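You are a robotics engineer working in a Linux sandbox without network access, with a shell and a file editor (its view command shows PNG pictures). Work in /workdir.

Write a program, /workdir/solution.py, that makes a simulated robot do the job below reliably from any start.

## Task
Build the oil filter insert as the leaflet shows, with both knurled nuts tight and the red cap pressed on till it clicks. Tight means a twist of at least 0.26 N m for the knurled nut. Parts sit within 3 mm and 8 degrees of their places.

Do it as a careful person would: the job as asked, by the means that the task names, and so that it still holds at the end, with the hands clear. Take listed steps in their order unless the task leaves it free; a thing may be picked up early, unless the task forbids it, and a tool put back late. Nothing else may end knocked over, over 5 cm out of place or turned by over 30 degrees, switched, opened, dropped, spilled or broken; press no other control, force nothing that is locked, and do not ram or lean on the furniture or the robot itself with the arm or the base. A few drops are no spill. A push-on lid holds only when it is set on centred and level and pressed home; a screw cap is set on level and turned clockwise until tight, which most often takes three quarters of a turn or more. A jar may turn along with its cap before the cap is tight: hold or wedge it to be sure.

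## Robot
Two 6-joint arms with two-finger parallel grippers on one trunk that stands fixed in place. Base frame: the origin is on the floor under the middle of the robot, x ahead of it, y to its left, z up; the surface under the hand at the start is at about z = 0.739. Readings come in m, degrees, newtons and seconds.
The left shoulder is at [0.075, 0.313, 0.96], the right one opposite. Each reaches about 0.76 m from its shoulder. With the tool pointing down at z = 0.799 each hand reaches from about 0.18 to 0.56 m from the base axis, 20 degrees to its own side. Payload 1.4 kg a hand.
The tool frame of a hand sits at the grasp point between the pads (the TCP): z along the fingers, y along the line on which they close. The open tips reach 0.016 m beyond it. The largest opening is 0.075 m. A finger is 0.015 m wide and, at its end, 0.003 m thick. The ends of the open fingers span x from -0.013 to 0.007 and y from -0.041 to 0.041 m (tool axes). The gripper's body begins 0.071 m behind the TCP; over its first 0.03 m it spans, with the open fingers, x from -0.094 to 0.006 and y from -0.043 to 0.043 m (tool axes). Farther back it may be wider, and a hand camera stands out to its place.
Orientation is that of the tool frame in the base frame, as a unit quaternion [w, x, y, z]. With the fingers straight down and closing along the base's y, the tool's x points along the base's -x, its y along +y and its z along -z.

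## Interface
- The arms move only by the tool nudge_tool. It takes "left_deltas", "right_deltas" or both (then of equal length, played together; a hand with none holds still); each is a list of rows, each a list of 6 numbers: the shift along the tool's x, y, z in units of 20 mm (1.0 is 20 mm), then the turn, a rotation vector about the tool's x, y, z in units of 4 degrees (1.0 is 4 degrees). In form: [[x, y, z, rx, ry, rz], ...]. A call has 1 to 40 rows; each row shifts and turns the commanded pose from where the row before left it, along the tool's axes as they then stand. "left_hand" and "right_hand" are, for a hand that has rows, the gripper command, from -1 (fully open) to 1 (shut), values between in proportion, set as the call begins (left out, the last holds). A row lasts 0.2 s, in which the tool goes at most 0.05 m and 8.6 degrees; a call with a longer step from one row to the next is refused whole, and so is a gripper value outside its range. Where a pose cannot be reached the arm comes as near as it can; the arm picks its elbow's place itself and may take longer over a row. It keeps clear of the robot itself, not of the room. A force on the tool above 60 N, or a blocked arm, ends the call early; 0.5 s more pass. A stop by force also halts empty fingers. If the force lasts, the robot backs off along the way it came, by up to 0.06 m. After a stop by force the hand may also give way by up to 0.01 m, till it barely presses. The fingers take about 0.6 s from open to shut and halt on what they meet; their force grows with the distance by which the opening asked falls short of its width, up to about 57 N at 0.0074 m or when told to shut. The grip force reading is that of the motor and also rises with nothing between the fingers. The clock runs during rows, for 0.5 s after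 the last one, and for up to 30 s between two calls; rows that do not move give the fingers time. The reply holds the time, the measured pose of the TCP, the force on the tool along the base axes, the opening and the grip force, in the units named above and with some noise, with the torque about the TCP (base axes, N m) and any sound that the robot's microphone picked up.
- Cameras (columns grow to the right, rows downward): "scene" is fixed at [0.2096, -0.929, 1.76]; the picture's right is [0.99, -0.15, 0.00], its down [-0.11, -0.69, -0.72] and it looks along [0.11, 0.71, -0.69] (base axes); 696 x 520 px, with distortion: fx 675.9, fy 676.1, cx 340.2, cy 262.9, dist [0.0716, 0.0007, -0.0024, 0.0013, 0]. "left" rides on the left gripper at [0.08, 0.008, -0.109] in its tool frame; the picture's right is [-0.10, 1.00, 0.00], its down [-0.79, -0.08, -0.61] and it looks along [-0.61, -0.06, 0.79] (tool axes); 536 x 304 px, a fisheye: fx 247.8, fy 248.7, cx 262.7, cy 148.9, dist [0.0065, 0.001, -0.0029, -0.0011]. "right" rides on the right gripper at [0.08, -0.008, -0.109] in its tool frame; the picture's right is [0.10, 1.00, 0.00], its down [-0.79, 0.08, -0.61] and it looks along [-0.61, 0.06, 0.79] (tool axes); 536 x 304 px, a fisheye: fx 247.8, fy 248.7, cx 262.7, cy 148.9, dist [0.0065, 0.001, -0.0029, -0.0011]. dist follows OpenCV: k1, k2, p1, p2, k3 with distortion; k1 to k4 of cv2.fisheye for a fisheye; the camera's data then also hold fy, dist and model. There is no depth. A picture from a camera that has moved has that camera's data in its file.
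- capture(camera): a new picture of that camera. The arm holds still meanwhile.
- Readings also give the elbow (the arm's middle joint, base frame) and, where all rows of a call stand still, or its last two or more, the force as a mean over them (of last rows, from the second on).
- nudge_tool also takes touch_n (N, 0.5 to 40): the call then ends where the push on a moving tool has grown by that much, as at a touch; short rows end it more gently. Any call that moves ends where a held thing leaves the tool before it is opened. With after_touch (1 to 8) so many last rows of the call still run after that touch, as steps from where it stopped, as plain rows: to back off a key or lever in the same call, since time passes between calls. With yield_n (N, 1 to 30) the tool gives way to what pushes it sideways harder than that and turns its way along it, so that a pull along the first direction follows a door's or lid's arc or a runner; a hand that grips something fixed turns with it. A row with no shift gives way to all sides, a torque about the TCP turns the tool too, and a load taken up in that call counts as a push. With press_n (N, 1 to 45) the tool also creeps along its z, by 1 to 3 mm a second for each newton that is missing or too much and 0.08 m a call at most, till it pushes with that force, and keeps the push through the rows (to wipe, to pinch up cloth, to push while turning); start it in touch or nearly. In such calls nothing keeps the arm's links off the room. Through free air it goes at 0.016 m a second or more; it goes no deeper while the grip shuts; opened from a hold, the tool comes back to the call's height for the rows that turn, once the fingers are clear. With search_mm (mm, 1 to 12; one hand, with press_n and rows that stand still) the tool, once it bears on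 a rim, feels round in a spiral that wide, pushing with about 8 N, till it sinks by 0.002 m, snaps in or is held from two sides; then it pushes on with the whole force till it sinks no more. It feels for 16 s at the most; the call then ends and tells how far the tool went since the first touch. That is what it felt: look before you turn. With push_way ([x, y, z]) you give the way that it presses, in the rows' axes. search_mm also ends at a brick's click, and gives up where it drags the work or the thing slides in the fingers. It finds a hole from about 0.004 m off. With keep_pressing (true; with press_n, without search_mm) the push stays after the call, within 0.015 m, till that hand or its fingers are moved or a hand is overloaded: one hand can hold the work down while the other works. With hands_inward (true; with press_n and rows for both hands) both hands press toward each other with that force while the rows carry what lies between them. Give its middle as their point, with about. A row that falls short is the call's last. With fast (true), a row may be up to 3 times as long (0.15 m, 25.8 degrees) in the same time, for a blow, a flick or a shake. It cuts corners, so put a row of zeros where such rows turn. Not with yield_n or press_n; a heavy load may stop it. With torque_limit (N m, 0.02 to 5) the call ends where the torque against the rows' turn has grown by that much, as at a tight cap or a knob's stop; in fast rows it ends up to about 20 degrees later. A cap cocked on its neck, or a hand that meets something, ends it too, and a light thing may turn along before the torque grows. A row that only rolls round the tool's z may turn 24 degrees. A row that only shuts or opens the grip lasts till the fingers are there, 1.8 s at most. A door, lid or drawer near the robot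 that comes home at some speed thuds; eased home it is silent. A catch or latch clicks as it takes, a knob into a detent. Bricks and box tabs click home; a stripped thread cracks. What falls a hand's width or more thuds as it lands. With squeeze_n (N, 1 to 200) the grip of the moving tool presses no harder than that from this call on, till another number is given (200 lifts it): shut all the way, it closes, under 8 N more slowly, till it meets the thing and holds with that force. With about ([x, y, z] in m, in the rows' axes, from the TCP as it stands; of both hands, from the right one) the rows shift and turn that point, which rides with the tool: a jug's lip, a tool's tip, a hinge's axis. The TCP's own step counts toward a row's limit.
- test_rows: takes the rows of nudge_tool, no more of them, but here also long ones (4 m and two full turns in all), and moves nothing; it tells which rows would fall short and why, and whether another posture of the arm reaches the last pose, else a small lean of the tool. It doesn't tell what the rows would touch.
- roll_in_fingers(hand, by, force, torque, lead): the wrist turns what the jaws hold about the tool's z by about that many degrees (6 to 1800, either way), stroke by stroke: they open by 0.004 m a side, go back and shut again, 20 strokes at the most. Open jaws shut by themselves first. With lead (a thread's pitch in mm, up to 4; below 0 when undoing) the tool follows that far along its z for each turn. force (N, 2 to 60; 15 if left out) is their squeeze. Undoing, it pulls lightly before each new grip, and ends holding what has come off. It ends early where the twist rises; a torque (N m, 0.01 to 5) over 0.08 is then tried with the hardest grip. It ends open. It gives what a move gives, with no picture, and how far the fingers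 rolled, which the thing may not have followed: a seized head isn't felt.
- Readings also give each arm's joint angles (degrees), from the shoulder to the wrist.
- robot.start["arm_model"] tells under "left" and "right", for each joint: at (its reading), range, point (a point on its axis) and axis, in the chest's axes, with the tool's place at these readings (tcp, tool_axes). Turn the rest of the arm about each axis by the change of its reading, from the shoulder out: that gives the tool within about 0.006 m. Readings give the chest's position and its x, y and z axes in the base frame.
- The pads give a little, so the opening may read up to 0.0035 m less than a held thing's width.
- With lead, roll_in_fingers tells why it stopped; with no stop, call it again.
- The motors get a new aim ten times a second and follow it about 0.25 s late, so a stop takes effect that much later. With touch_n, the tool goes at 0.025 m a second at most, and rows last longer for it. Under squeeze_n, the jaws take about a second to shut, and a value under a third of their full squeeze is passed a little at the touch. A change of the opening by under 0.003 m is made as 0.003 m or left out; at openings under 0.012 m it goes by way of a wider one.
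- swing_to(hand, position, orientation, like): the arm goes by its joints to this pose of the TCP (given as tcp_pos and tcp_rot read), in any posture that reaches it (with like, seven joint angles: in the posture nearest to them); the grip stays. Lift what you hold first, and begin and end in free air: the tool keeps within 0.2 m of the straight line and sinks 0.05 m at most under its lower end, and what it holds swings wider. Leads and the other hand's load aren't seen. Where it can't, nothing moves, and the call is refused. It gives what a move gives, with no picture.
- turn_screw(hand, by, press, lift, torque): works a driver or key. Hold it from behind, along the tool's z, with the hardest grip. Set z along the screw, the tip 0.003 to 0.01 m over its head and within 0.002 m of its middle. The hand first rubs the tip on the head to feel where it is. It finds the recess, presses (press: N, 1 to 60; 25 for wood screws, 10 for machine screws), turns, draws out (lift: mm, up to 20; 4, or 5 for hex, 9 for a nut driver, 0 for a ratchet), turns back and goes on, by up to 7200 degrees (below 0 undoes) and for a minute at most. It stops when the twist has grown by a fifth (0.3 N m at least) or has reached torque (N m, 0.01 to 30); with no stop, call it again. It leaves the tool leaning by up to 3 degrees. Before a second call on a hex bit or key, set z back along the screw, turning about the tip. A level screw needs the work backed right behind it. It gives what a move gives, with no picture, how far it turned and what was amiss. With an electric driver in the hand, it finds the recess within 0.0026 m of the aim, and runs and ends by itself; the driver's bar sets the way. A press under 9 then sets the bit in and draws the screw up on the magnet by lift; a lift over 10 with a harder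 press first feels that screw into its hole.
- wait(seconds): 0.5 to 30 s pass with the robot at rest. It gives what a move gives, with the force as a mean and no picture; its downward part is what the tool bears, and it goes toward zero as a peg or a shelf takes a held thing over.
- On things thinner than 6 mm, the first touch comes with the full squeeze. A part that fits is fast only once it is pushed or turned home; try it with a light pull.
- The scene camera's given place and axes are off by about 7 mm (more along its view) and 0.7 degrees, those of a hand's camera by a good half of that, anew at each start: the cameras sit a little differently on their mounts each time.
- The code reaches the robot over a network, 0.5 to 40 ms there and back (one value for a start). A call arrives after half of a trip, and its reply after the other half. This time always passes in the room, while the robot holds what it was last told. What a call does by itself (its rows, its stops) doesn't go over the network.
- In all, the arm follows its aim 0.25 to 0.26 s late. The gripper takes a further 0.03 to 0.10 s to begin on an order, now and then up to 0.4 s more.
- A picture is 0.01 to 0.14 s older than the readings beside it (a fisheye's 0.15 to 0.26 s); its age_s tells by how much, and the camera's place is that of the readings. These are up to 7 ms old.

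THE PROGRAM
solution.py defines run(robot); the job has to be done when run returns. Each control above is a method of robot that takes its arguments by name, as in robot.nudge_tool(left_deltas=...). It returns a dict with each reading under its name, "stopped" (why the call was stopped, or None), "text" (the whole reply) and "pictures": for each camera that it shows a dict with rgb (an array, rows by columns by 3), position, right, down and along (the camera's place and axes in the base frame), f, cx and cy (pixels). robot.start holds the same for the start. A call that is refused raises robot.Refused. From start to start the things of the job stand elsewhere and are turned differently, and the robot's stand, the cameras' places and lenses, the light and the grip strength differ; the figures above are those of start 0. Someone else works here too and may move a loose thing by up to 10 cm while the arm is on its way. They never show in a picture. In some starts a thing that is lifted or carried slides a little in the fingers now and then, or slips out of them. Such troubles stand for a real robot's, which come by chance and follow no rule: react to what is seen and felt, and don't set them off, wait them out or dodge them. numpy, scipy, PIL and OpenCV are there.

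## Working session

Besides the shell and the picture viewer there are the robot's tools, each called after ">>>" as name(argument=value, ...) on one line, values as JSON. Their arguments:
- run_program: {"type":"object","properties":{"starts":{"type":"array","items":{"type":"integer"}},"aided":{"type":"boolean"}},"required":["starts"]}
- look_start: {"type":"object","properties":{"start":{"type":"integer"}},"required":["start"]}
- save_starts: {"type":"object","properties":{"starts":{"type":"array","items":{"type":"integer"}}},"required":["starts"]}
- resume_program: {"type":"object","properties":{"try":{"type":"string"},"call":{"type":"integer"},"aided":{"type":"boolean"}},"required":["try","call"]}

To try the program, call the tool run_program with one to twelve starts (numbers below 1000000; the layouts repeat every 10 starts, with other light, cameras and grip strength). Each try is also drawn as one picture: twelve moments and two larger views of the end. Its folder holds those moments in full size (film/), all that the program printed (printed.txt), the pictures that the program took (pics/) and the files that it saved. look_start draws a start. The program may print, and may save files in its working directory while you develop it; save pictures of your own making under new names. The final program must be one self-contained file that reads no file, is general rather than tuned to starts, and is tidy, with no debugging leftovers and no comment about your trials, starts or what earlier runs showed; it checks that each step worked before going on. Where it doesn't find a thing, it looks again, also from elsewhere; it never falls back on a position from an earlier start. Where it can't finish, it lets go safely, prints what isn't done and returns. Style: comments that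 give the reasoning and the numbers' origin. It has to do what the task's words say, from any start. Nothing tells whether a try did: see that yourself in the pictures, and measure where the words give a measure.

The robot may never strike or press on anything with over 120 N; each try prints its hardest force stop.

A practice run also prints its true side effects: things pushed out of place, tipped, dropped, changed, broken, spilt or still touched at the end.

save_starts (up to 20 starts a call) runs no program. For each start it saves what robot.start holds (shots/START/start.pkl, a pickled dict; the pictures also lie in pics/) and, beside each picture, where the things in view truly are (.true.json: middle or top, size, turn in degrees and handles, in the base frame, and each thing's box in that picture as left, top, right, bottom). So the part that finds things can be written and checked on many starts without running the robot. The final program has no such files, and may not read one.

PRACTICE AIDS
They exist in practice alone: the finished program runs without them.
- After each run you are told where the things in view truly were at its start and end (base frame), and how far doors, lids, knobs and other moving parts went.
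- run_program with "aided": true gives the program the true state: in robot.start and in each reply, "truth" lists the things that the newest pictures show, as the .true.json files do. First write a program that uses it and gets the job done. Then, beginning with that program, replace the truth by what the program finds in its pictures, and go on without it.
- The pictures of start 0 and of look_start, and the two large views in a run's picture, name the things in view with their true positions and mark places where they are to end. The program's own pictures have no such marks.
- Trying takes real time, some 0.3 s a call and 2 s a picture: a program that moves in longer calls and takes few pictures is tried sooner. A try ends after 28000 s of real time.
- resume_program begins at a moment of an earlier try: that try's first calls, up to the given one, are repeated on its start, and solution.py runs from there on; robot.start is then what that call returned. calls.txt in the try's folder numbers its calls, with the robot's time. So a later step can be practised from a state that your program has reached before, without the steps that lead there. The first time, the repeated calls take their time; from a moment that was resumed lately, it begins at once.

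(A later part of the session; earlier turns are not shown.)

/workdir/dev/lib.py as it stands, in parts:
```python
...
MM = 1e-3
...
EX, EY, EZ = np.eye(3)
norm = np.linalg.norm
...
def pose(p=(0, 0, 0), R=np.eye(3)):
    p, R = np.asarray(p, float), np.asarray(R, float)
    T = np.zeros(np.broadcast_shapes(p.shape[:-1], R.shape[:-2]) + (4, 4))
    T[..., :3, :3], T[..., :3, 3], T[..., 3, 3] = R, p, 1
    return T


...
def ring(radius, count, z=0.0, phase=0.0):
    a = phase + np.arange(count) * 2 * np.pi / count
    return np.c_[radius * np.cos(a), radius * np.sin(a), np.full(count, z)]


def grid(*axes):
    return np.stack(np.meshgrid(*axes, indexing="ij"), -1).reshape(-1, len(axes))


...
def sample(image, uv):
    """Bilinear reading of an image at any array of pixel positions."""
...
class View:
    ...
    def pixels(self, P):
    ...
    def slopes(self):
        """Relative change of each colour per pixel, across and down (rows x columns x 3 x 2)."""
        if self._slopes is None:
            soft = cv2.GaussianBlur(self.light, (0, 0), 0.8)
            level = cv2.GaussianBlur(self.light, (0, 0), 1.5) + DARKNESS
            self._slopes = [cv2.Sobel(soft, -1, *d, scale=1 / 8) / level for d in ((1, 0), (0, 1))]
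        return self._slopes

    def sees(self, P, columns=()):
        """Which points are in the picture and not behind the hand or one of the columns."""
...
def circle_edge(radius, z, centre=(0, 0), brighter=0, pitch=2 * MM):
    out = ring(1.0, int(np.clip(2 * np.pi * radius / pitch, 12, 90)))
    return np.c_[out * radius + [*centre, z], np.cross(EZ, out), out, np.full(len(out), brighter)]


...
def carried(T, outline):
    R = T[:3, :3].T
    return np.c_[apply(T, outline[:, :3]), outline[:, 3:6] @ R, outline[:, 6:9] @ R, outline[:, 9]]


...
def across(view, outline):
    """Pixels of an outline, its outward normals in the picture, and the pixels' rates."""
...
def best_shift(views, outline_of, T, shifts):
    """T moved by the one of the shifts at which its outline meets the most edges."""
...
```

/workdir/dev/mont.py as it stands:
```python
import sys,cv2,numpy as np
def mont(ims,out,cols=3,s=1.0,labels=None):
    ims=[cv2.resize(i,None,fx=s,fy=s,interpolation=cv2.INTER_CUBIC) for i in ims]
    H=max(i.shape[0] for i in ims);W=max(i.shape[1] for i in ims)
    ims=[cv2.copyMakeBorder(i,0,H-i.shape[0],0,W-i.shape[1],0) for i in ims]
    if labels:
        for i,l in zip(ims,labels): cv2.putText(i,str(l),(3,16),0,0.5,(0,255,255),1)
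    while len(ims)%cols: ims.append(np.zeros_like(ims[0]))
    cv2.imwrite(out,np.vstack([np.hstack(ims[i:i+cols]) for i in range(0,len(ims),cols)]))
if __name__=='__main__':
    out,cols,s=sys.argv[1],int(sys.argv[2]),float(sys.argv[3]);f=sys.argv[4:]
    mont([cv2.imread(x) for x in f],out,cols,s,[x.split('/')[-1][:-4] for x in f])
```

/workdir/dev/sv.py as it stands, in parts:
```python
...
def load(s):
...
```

View /workdir/tmp/m.png

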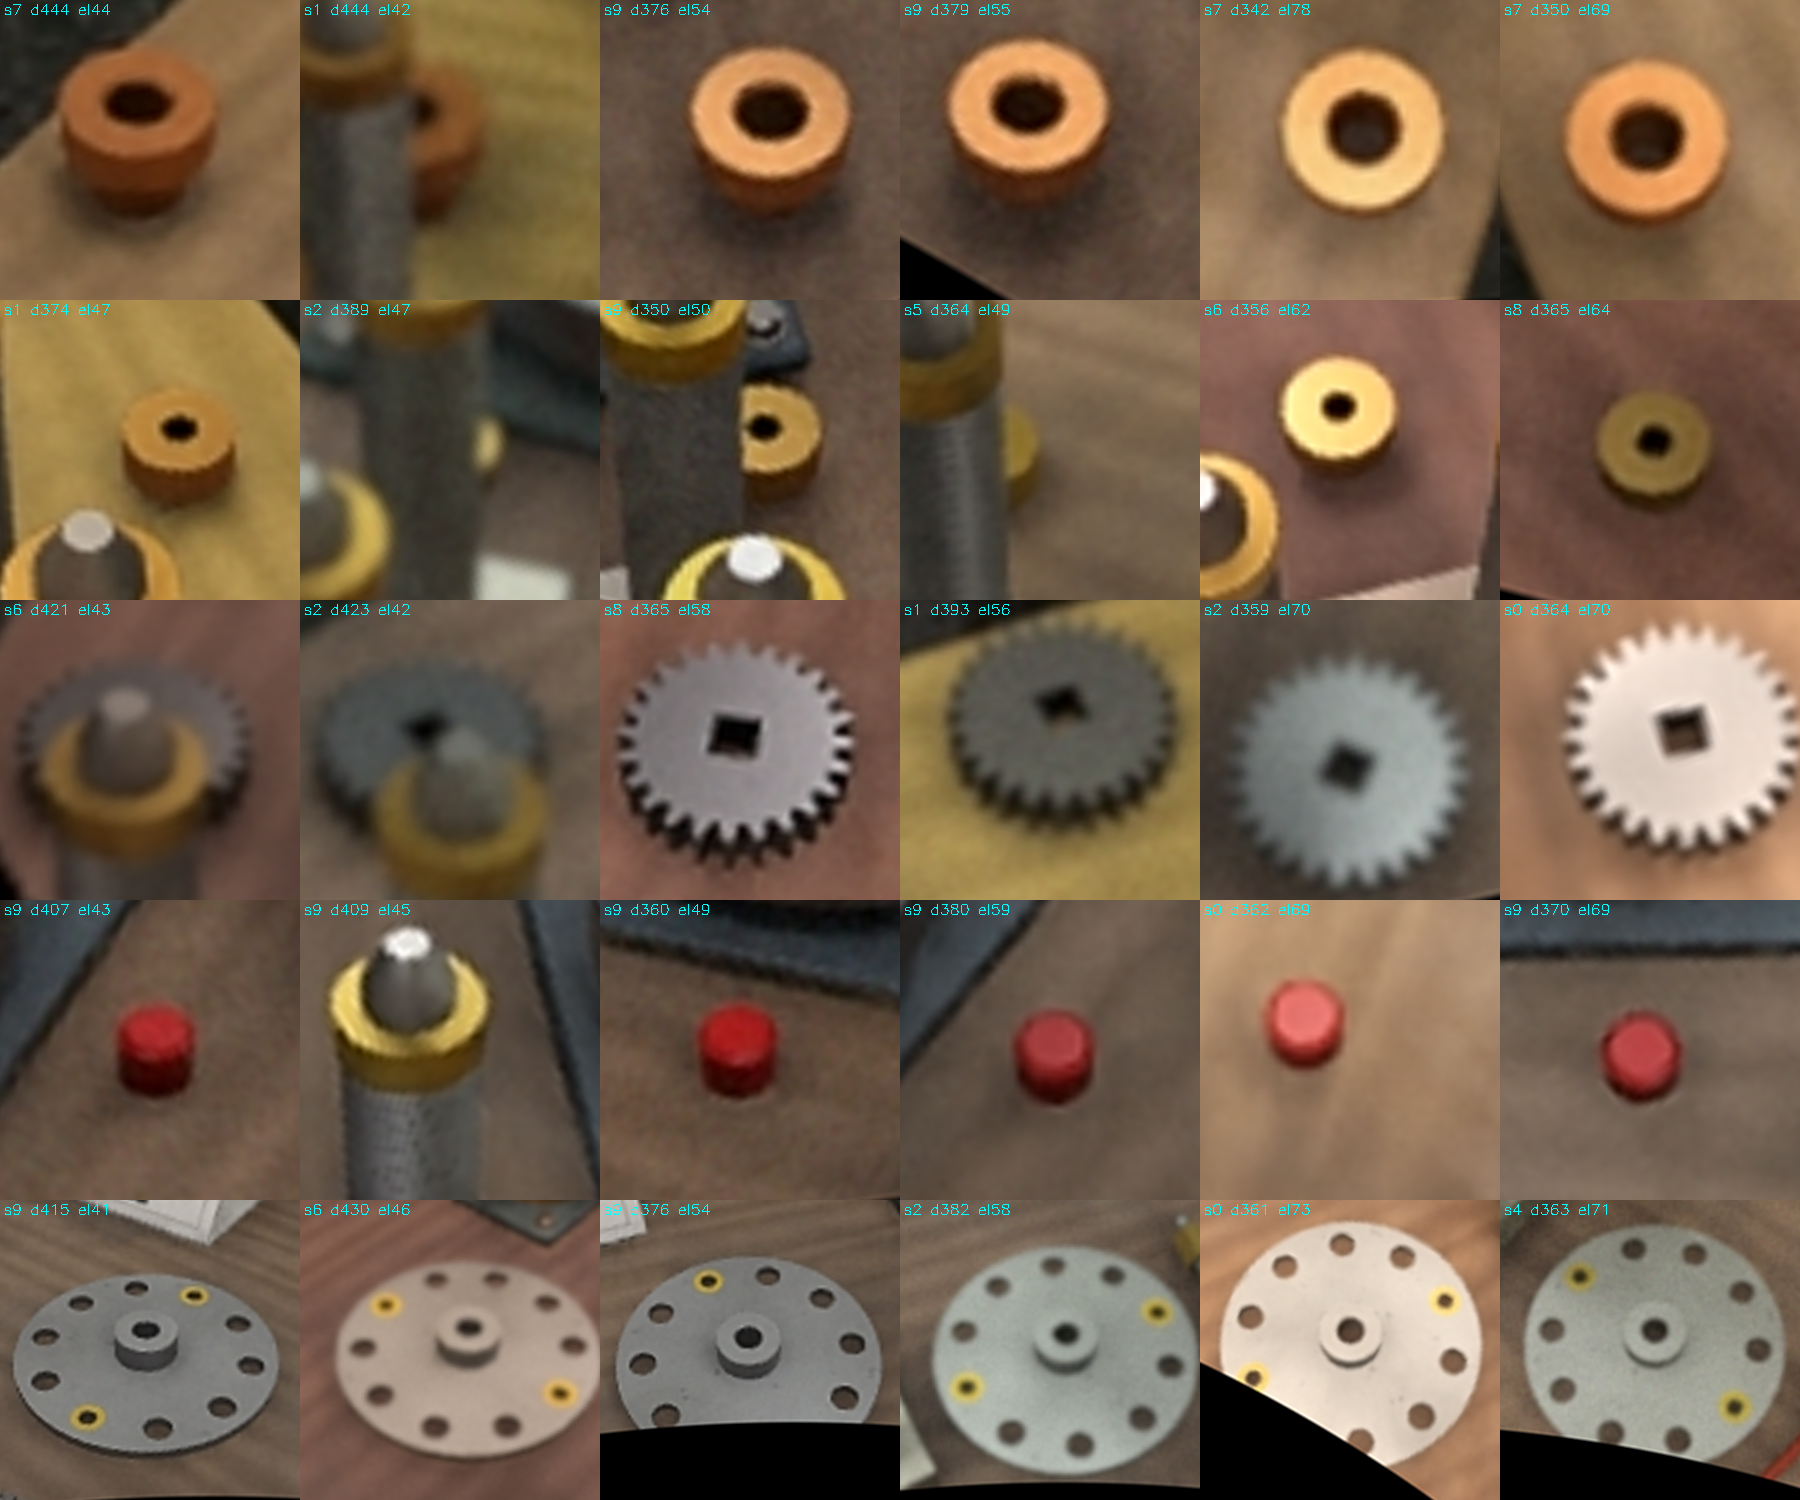

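```bash
cd /workdir/dev; cat > t10.py <<'E'
from sv import *
def circ(V,c,rs,zs,n=24,far=.47):
    out=ring(1.,n);S=np.zeros((len(zs),len(rs)));N=S+1e-6
    for v in V:
        if norm(v.eye-c-[0,0,zs.mean()])>far or not v.sees(c+np.array([[0,0,zs[0]],[0,0,zs[-1]]])).all(): continue
        P=c+rs[None,:,None,None]*out+zs[:,None,None,None]*EZ
        ol=carried(pose(c),np.c_[out*rs.mean()+EZ*zs.mean(),np.cross(EZ,out),out,np.zeros(n)]);_,nm,_=across(v,ol)
        uv=v.pixels(P);gx,gy=(sample(s,uv) for s in v.slopes());sl=gx*nm[:,:1]+gy*nm[:,1:];cr=gy*nm[:,:1]-gx*nm[:,1:]
        e=np.sqrt(np.maximum((sl**2-cr**2).mean(-1),0));S+=(e/(e+.3)).mean(-1);N+=1
    return S/N
spec={'bronze bush':(.008,.029,.022,.034),'knurled nut':(.004,.016,.017,.021),'retaining cap':(.008,.015,.013,.02),'filter candle':(.011,.118,.016,.145),'distance tube':(.008,.132,.013,.14),'top plate':(.0075,.022,.024,.028),'gear wheel':(.006,.014,.031,.02)}
A={};POS={}
for s in (0,2,3,6,8,9):
    V,M,W,tr,d=load(s)
    for n,c,y in tr:
        if n not in spec: continue
        r,z,R,Z=spec[n];c=c*[1,1,0]
        ol=lambda v,T:(lambda o:o[v.sees(o[:,:3])])(carried(T,circle_edge(r,z)))
        VV=[v for v in V if norm(v.eye-c)<.5]
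        T,sc=best_shift(VV,ol,pose(c),grid(*[np.arange(-7,7.1,.5)*MM]*2,[-.002,0,.002]));c=T[:3,3]*[1,1,0]
        A.setdefault(n,[]).append(circ(VV,c,np.arange(.002,R,.00025),np.arange(max(-.003,Z-.045),Z,.0005)))
    c=np.array([0,.06,0]);A.setdefault('rod',[]).append(circ(V,c,np.arange(.001,.008,.00025),np.arange(.14,.185,.0005)))
spec['rod']=(0,0,0,.185)
ims=[]
for n,a in A.items():
    a=np.mean(a,0);Z=spec[n][3];z0=max(-.003,Z-.045);r0=.001 if n=='rod' else .002
    pk=np.argwhere((a==maximum_filter(a,7))&(a>.6*a.max()));print(n,[(round((r0+j*.00025)*1e3,2),round((z0+i*.0005)*1e3,1),round(float(a[i,j]),2)) for i,j in pk.tolist()])
    im=cv2.applyColorMap((cv2.resize((a-a.min())/np.ptp(a),None,fx=3,fy=6)[::-1]*255).astype(np.uint8),cv2.COLORMAP_JET);ims.append(im)
mont(ims,'../tmp/m.png',4,1,list(A))
E
python3 t10.py
```

```text
filter candle [(2.0, 110.5, 0.2), (11.0, 117.5, 0.25), (11.0, 123.5, 0.26), (6.75, 124.5, 0.27), (3.25, 135.0, 0.25)]
distance tube [(7.25, 131.0, 0.38), (2.0, 136.0, 0.26)]
bronze bush [(14.25, 20.5, 0.36), (7.5, 28.0, 0.55), (18.0, 28.5, 0.43)]
top plate [(13.25, 13.5, 0.34), (6.5, 21.5, 0.51)]
gear wheel [(24.25, 12.0, 0.39), (4.75, 14.5, 0.59)]
retaining cap [(8.75, 0.0, 0.3), (2.0, 0.5, 0.22), (11.0, 6.0, 0.32), (8.0, 13.0, 0.36)]
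knurled nut [(13.0, 15.0, 0.43), (3.5, 16.0, 0.46)]
rod [(1.0, 140.0, 0.25), (1.0, 155.0, 0.21), (3.25, 157.5, 0.25), (1.75, 161.5, 0.23)]
```

View /workdir/tmp/m.png

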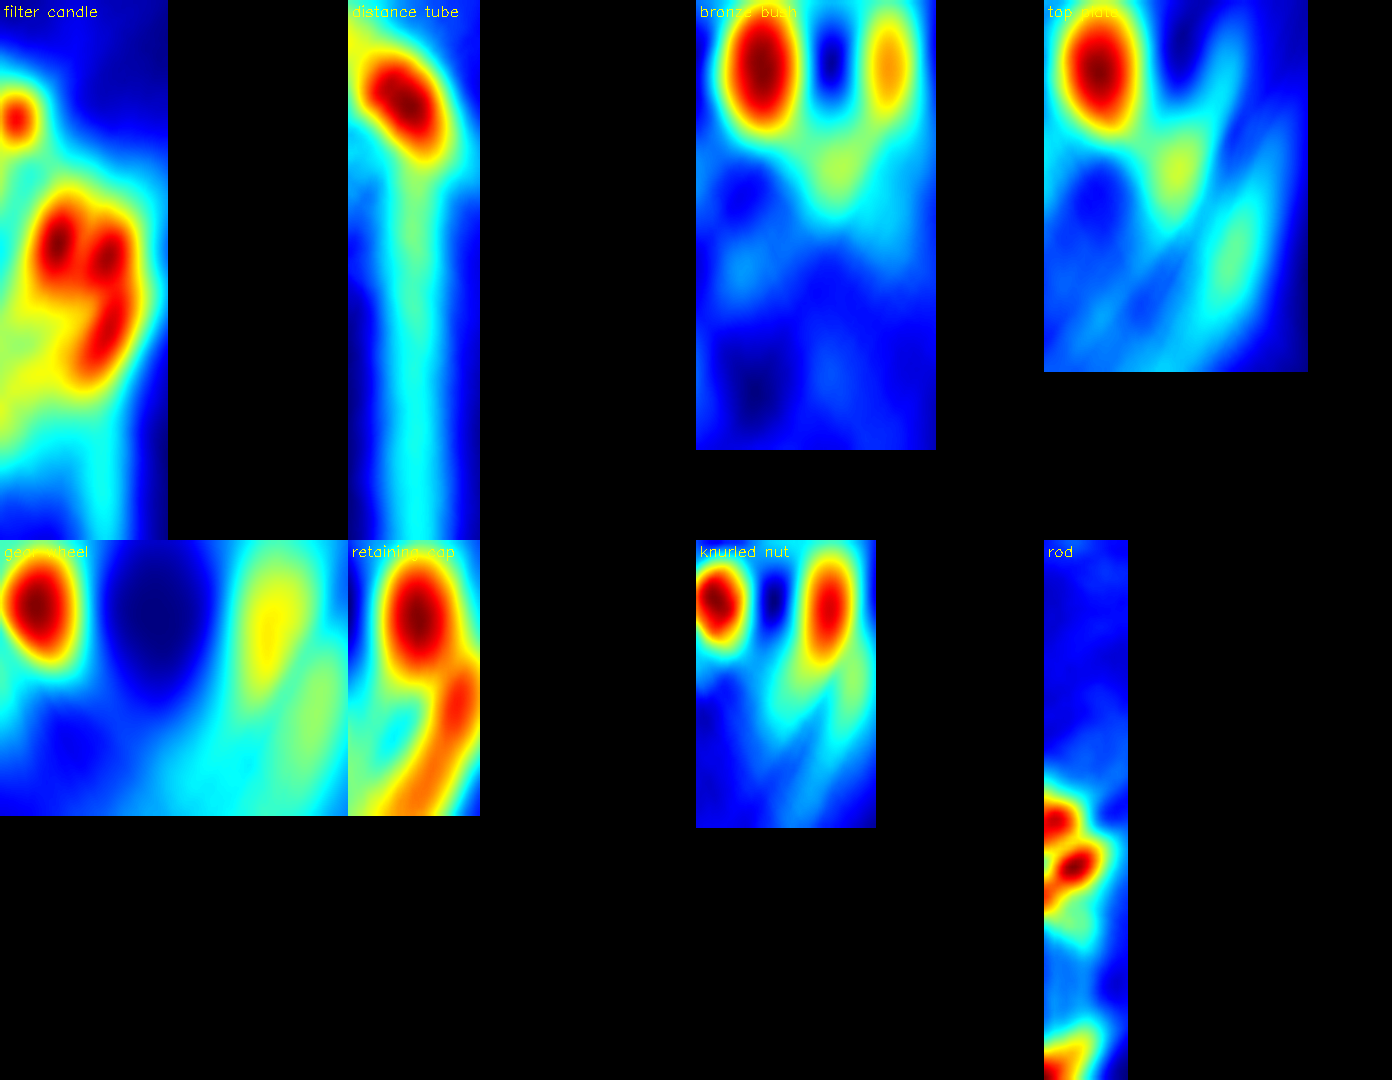

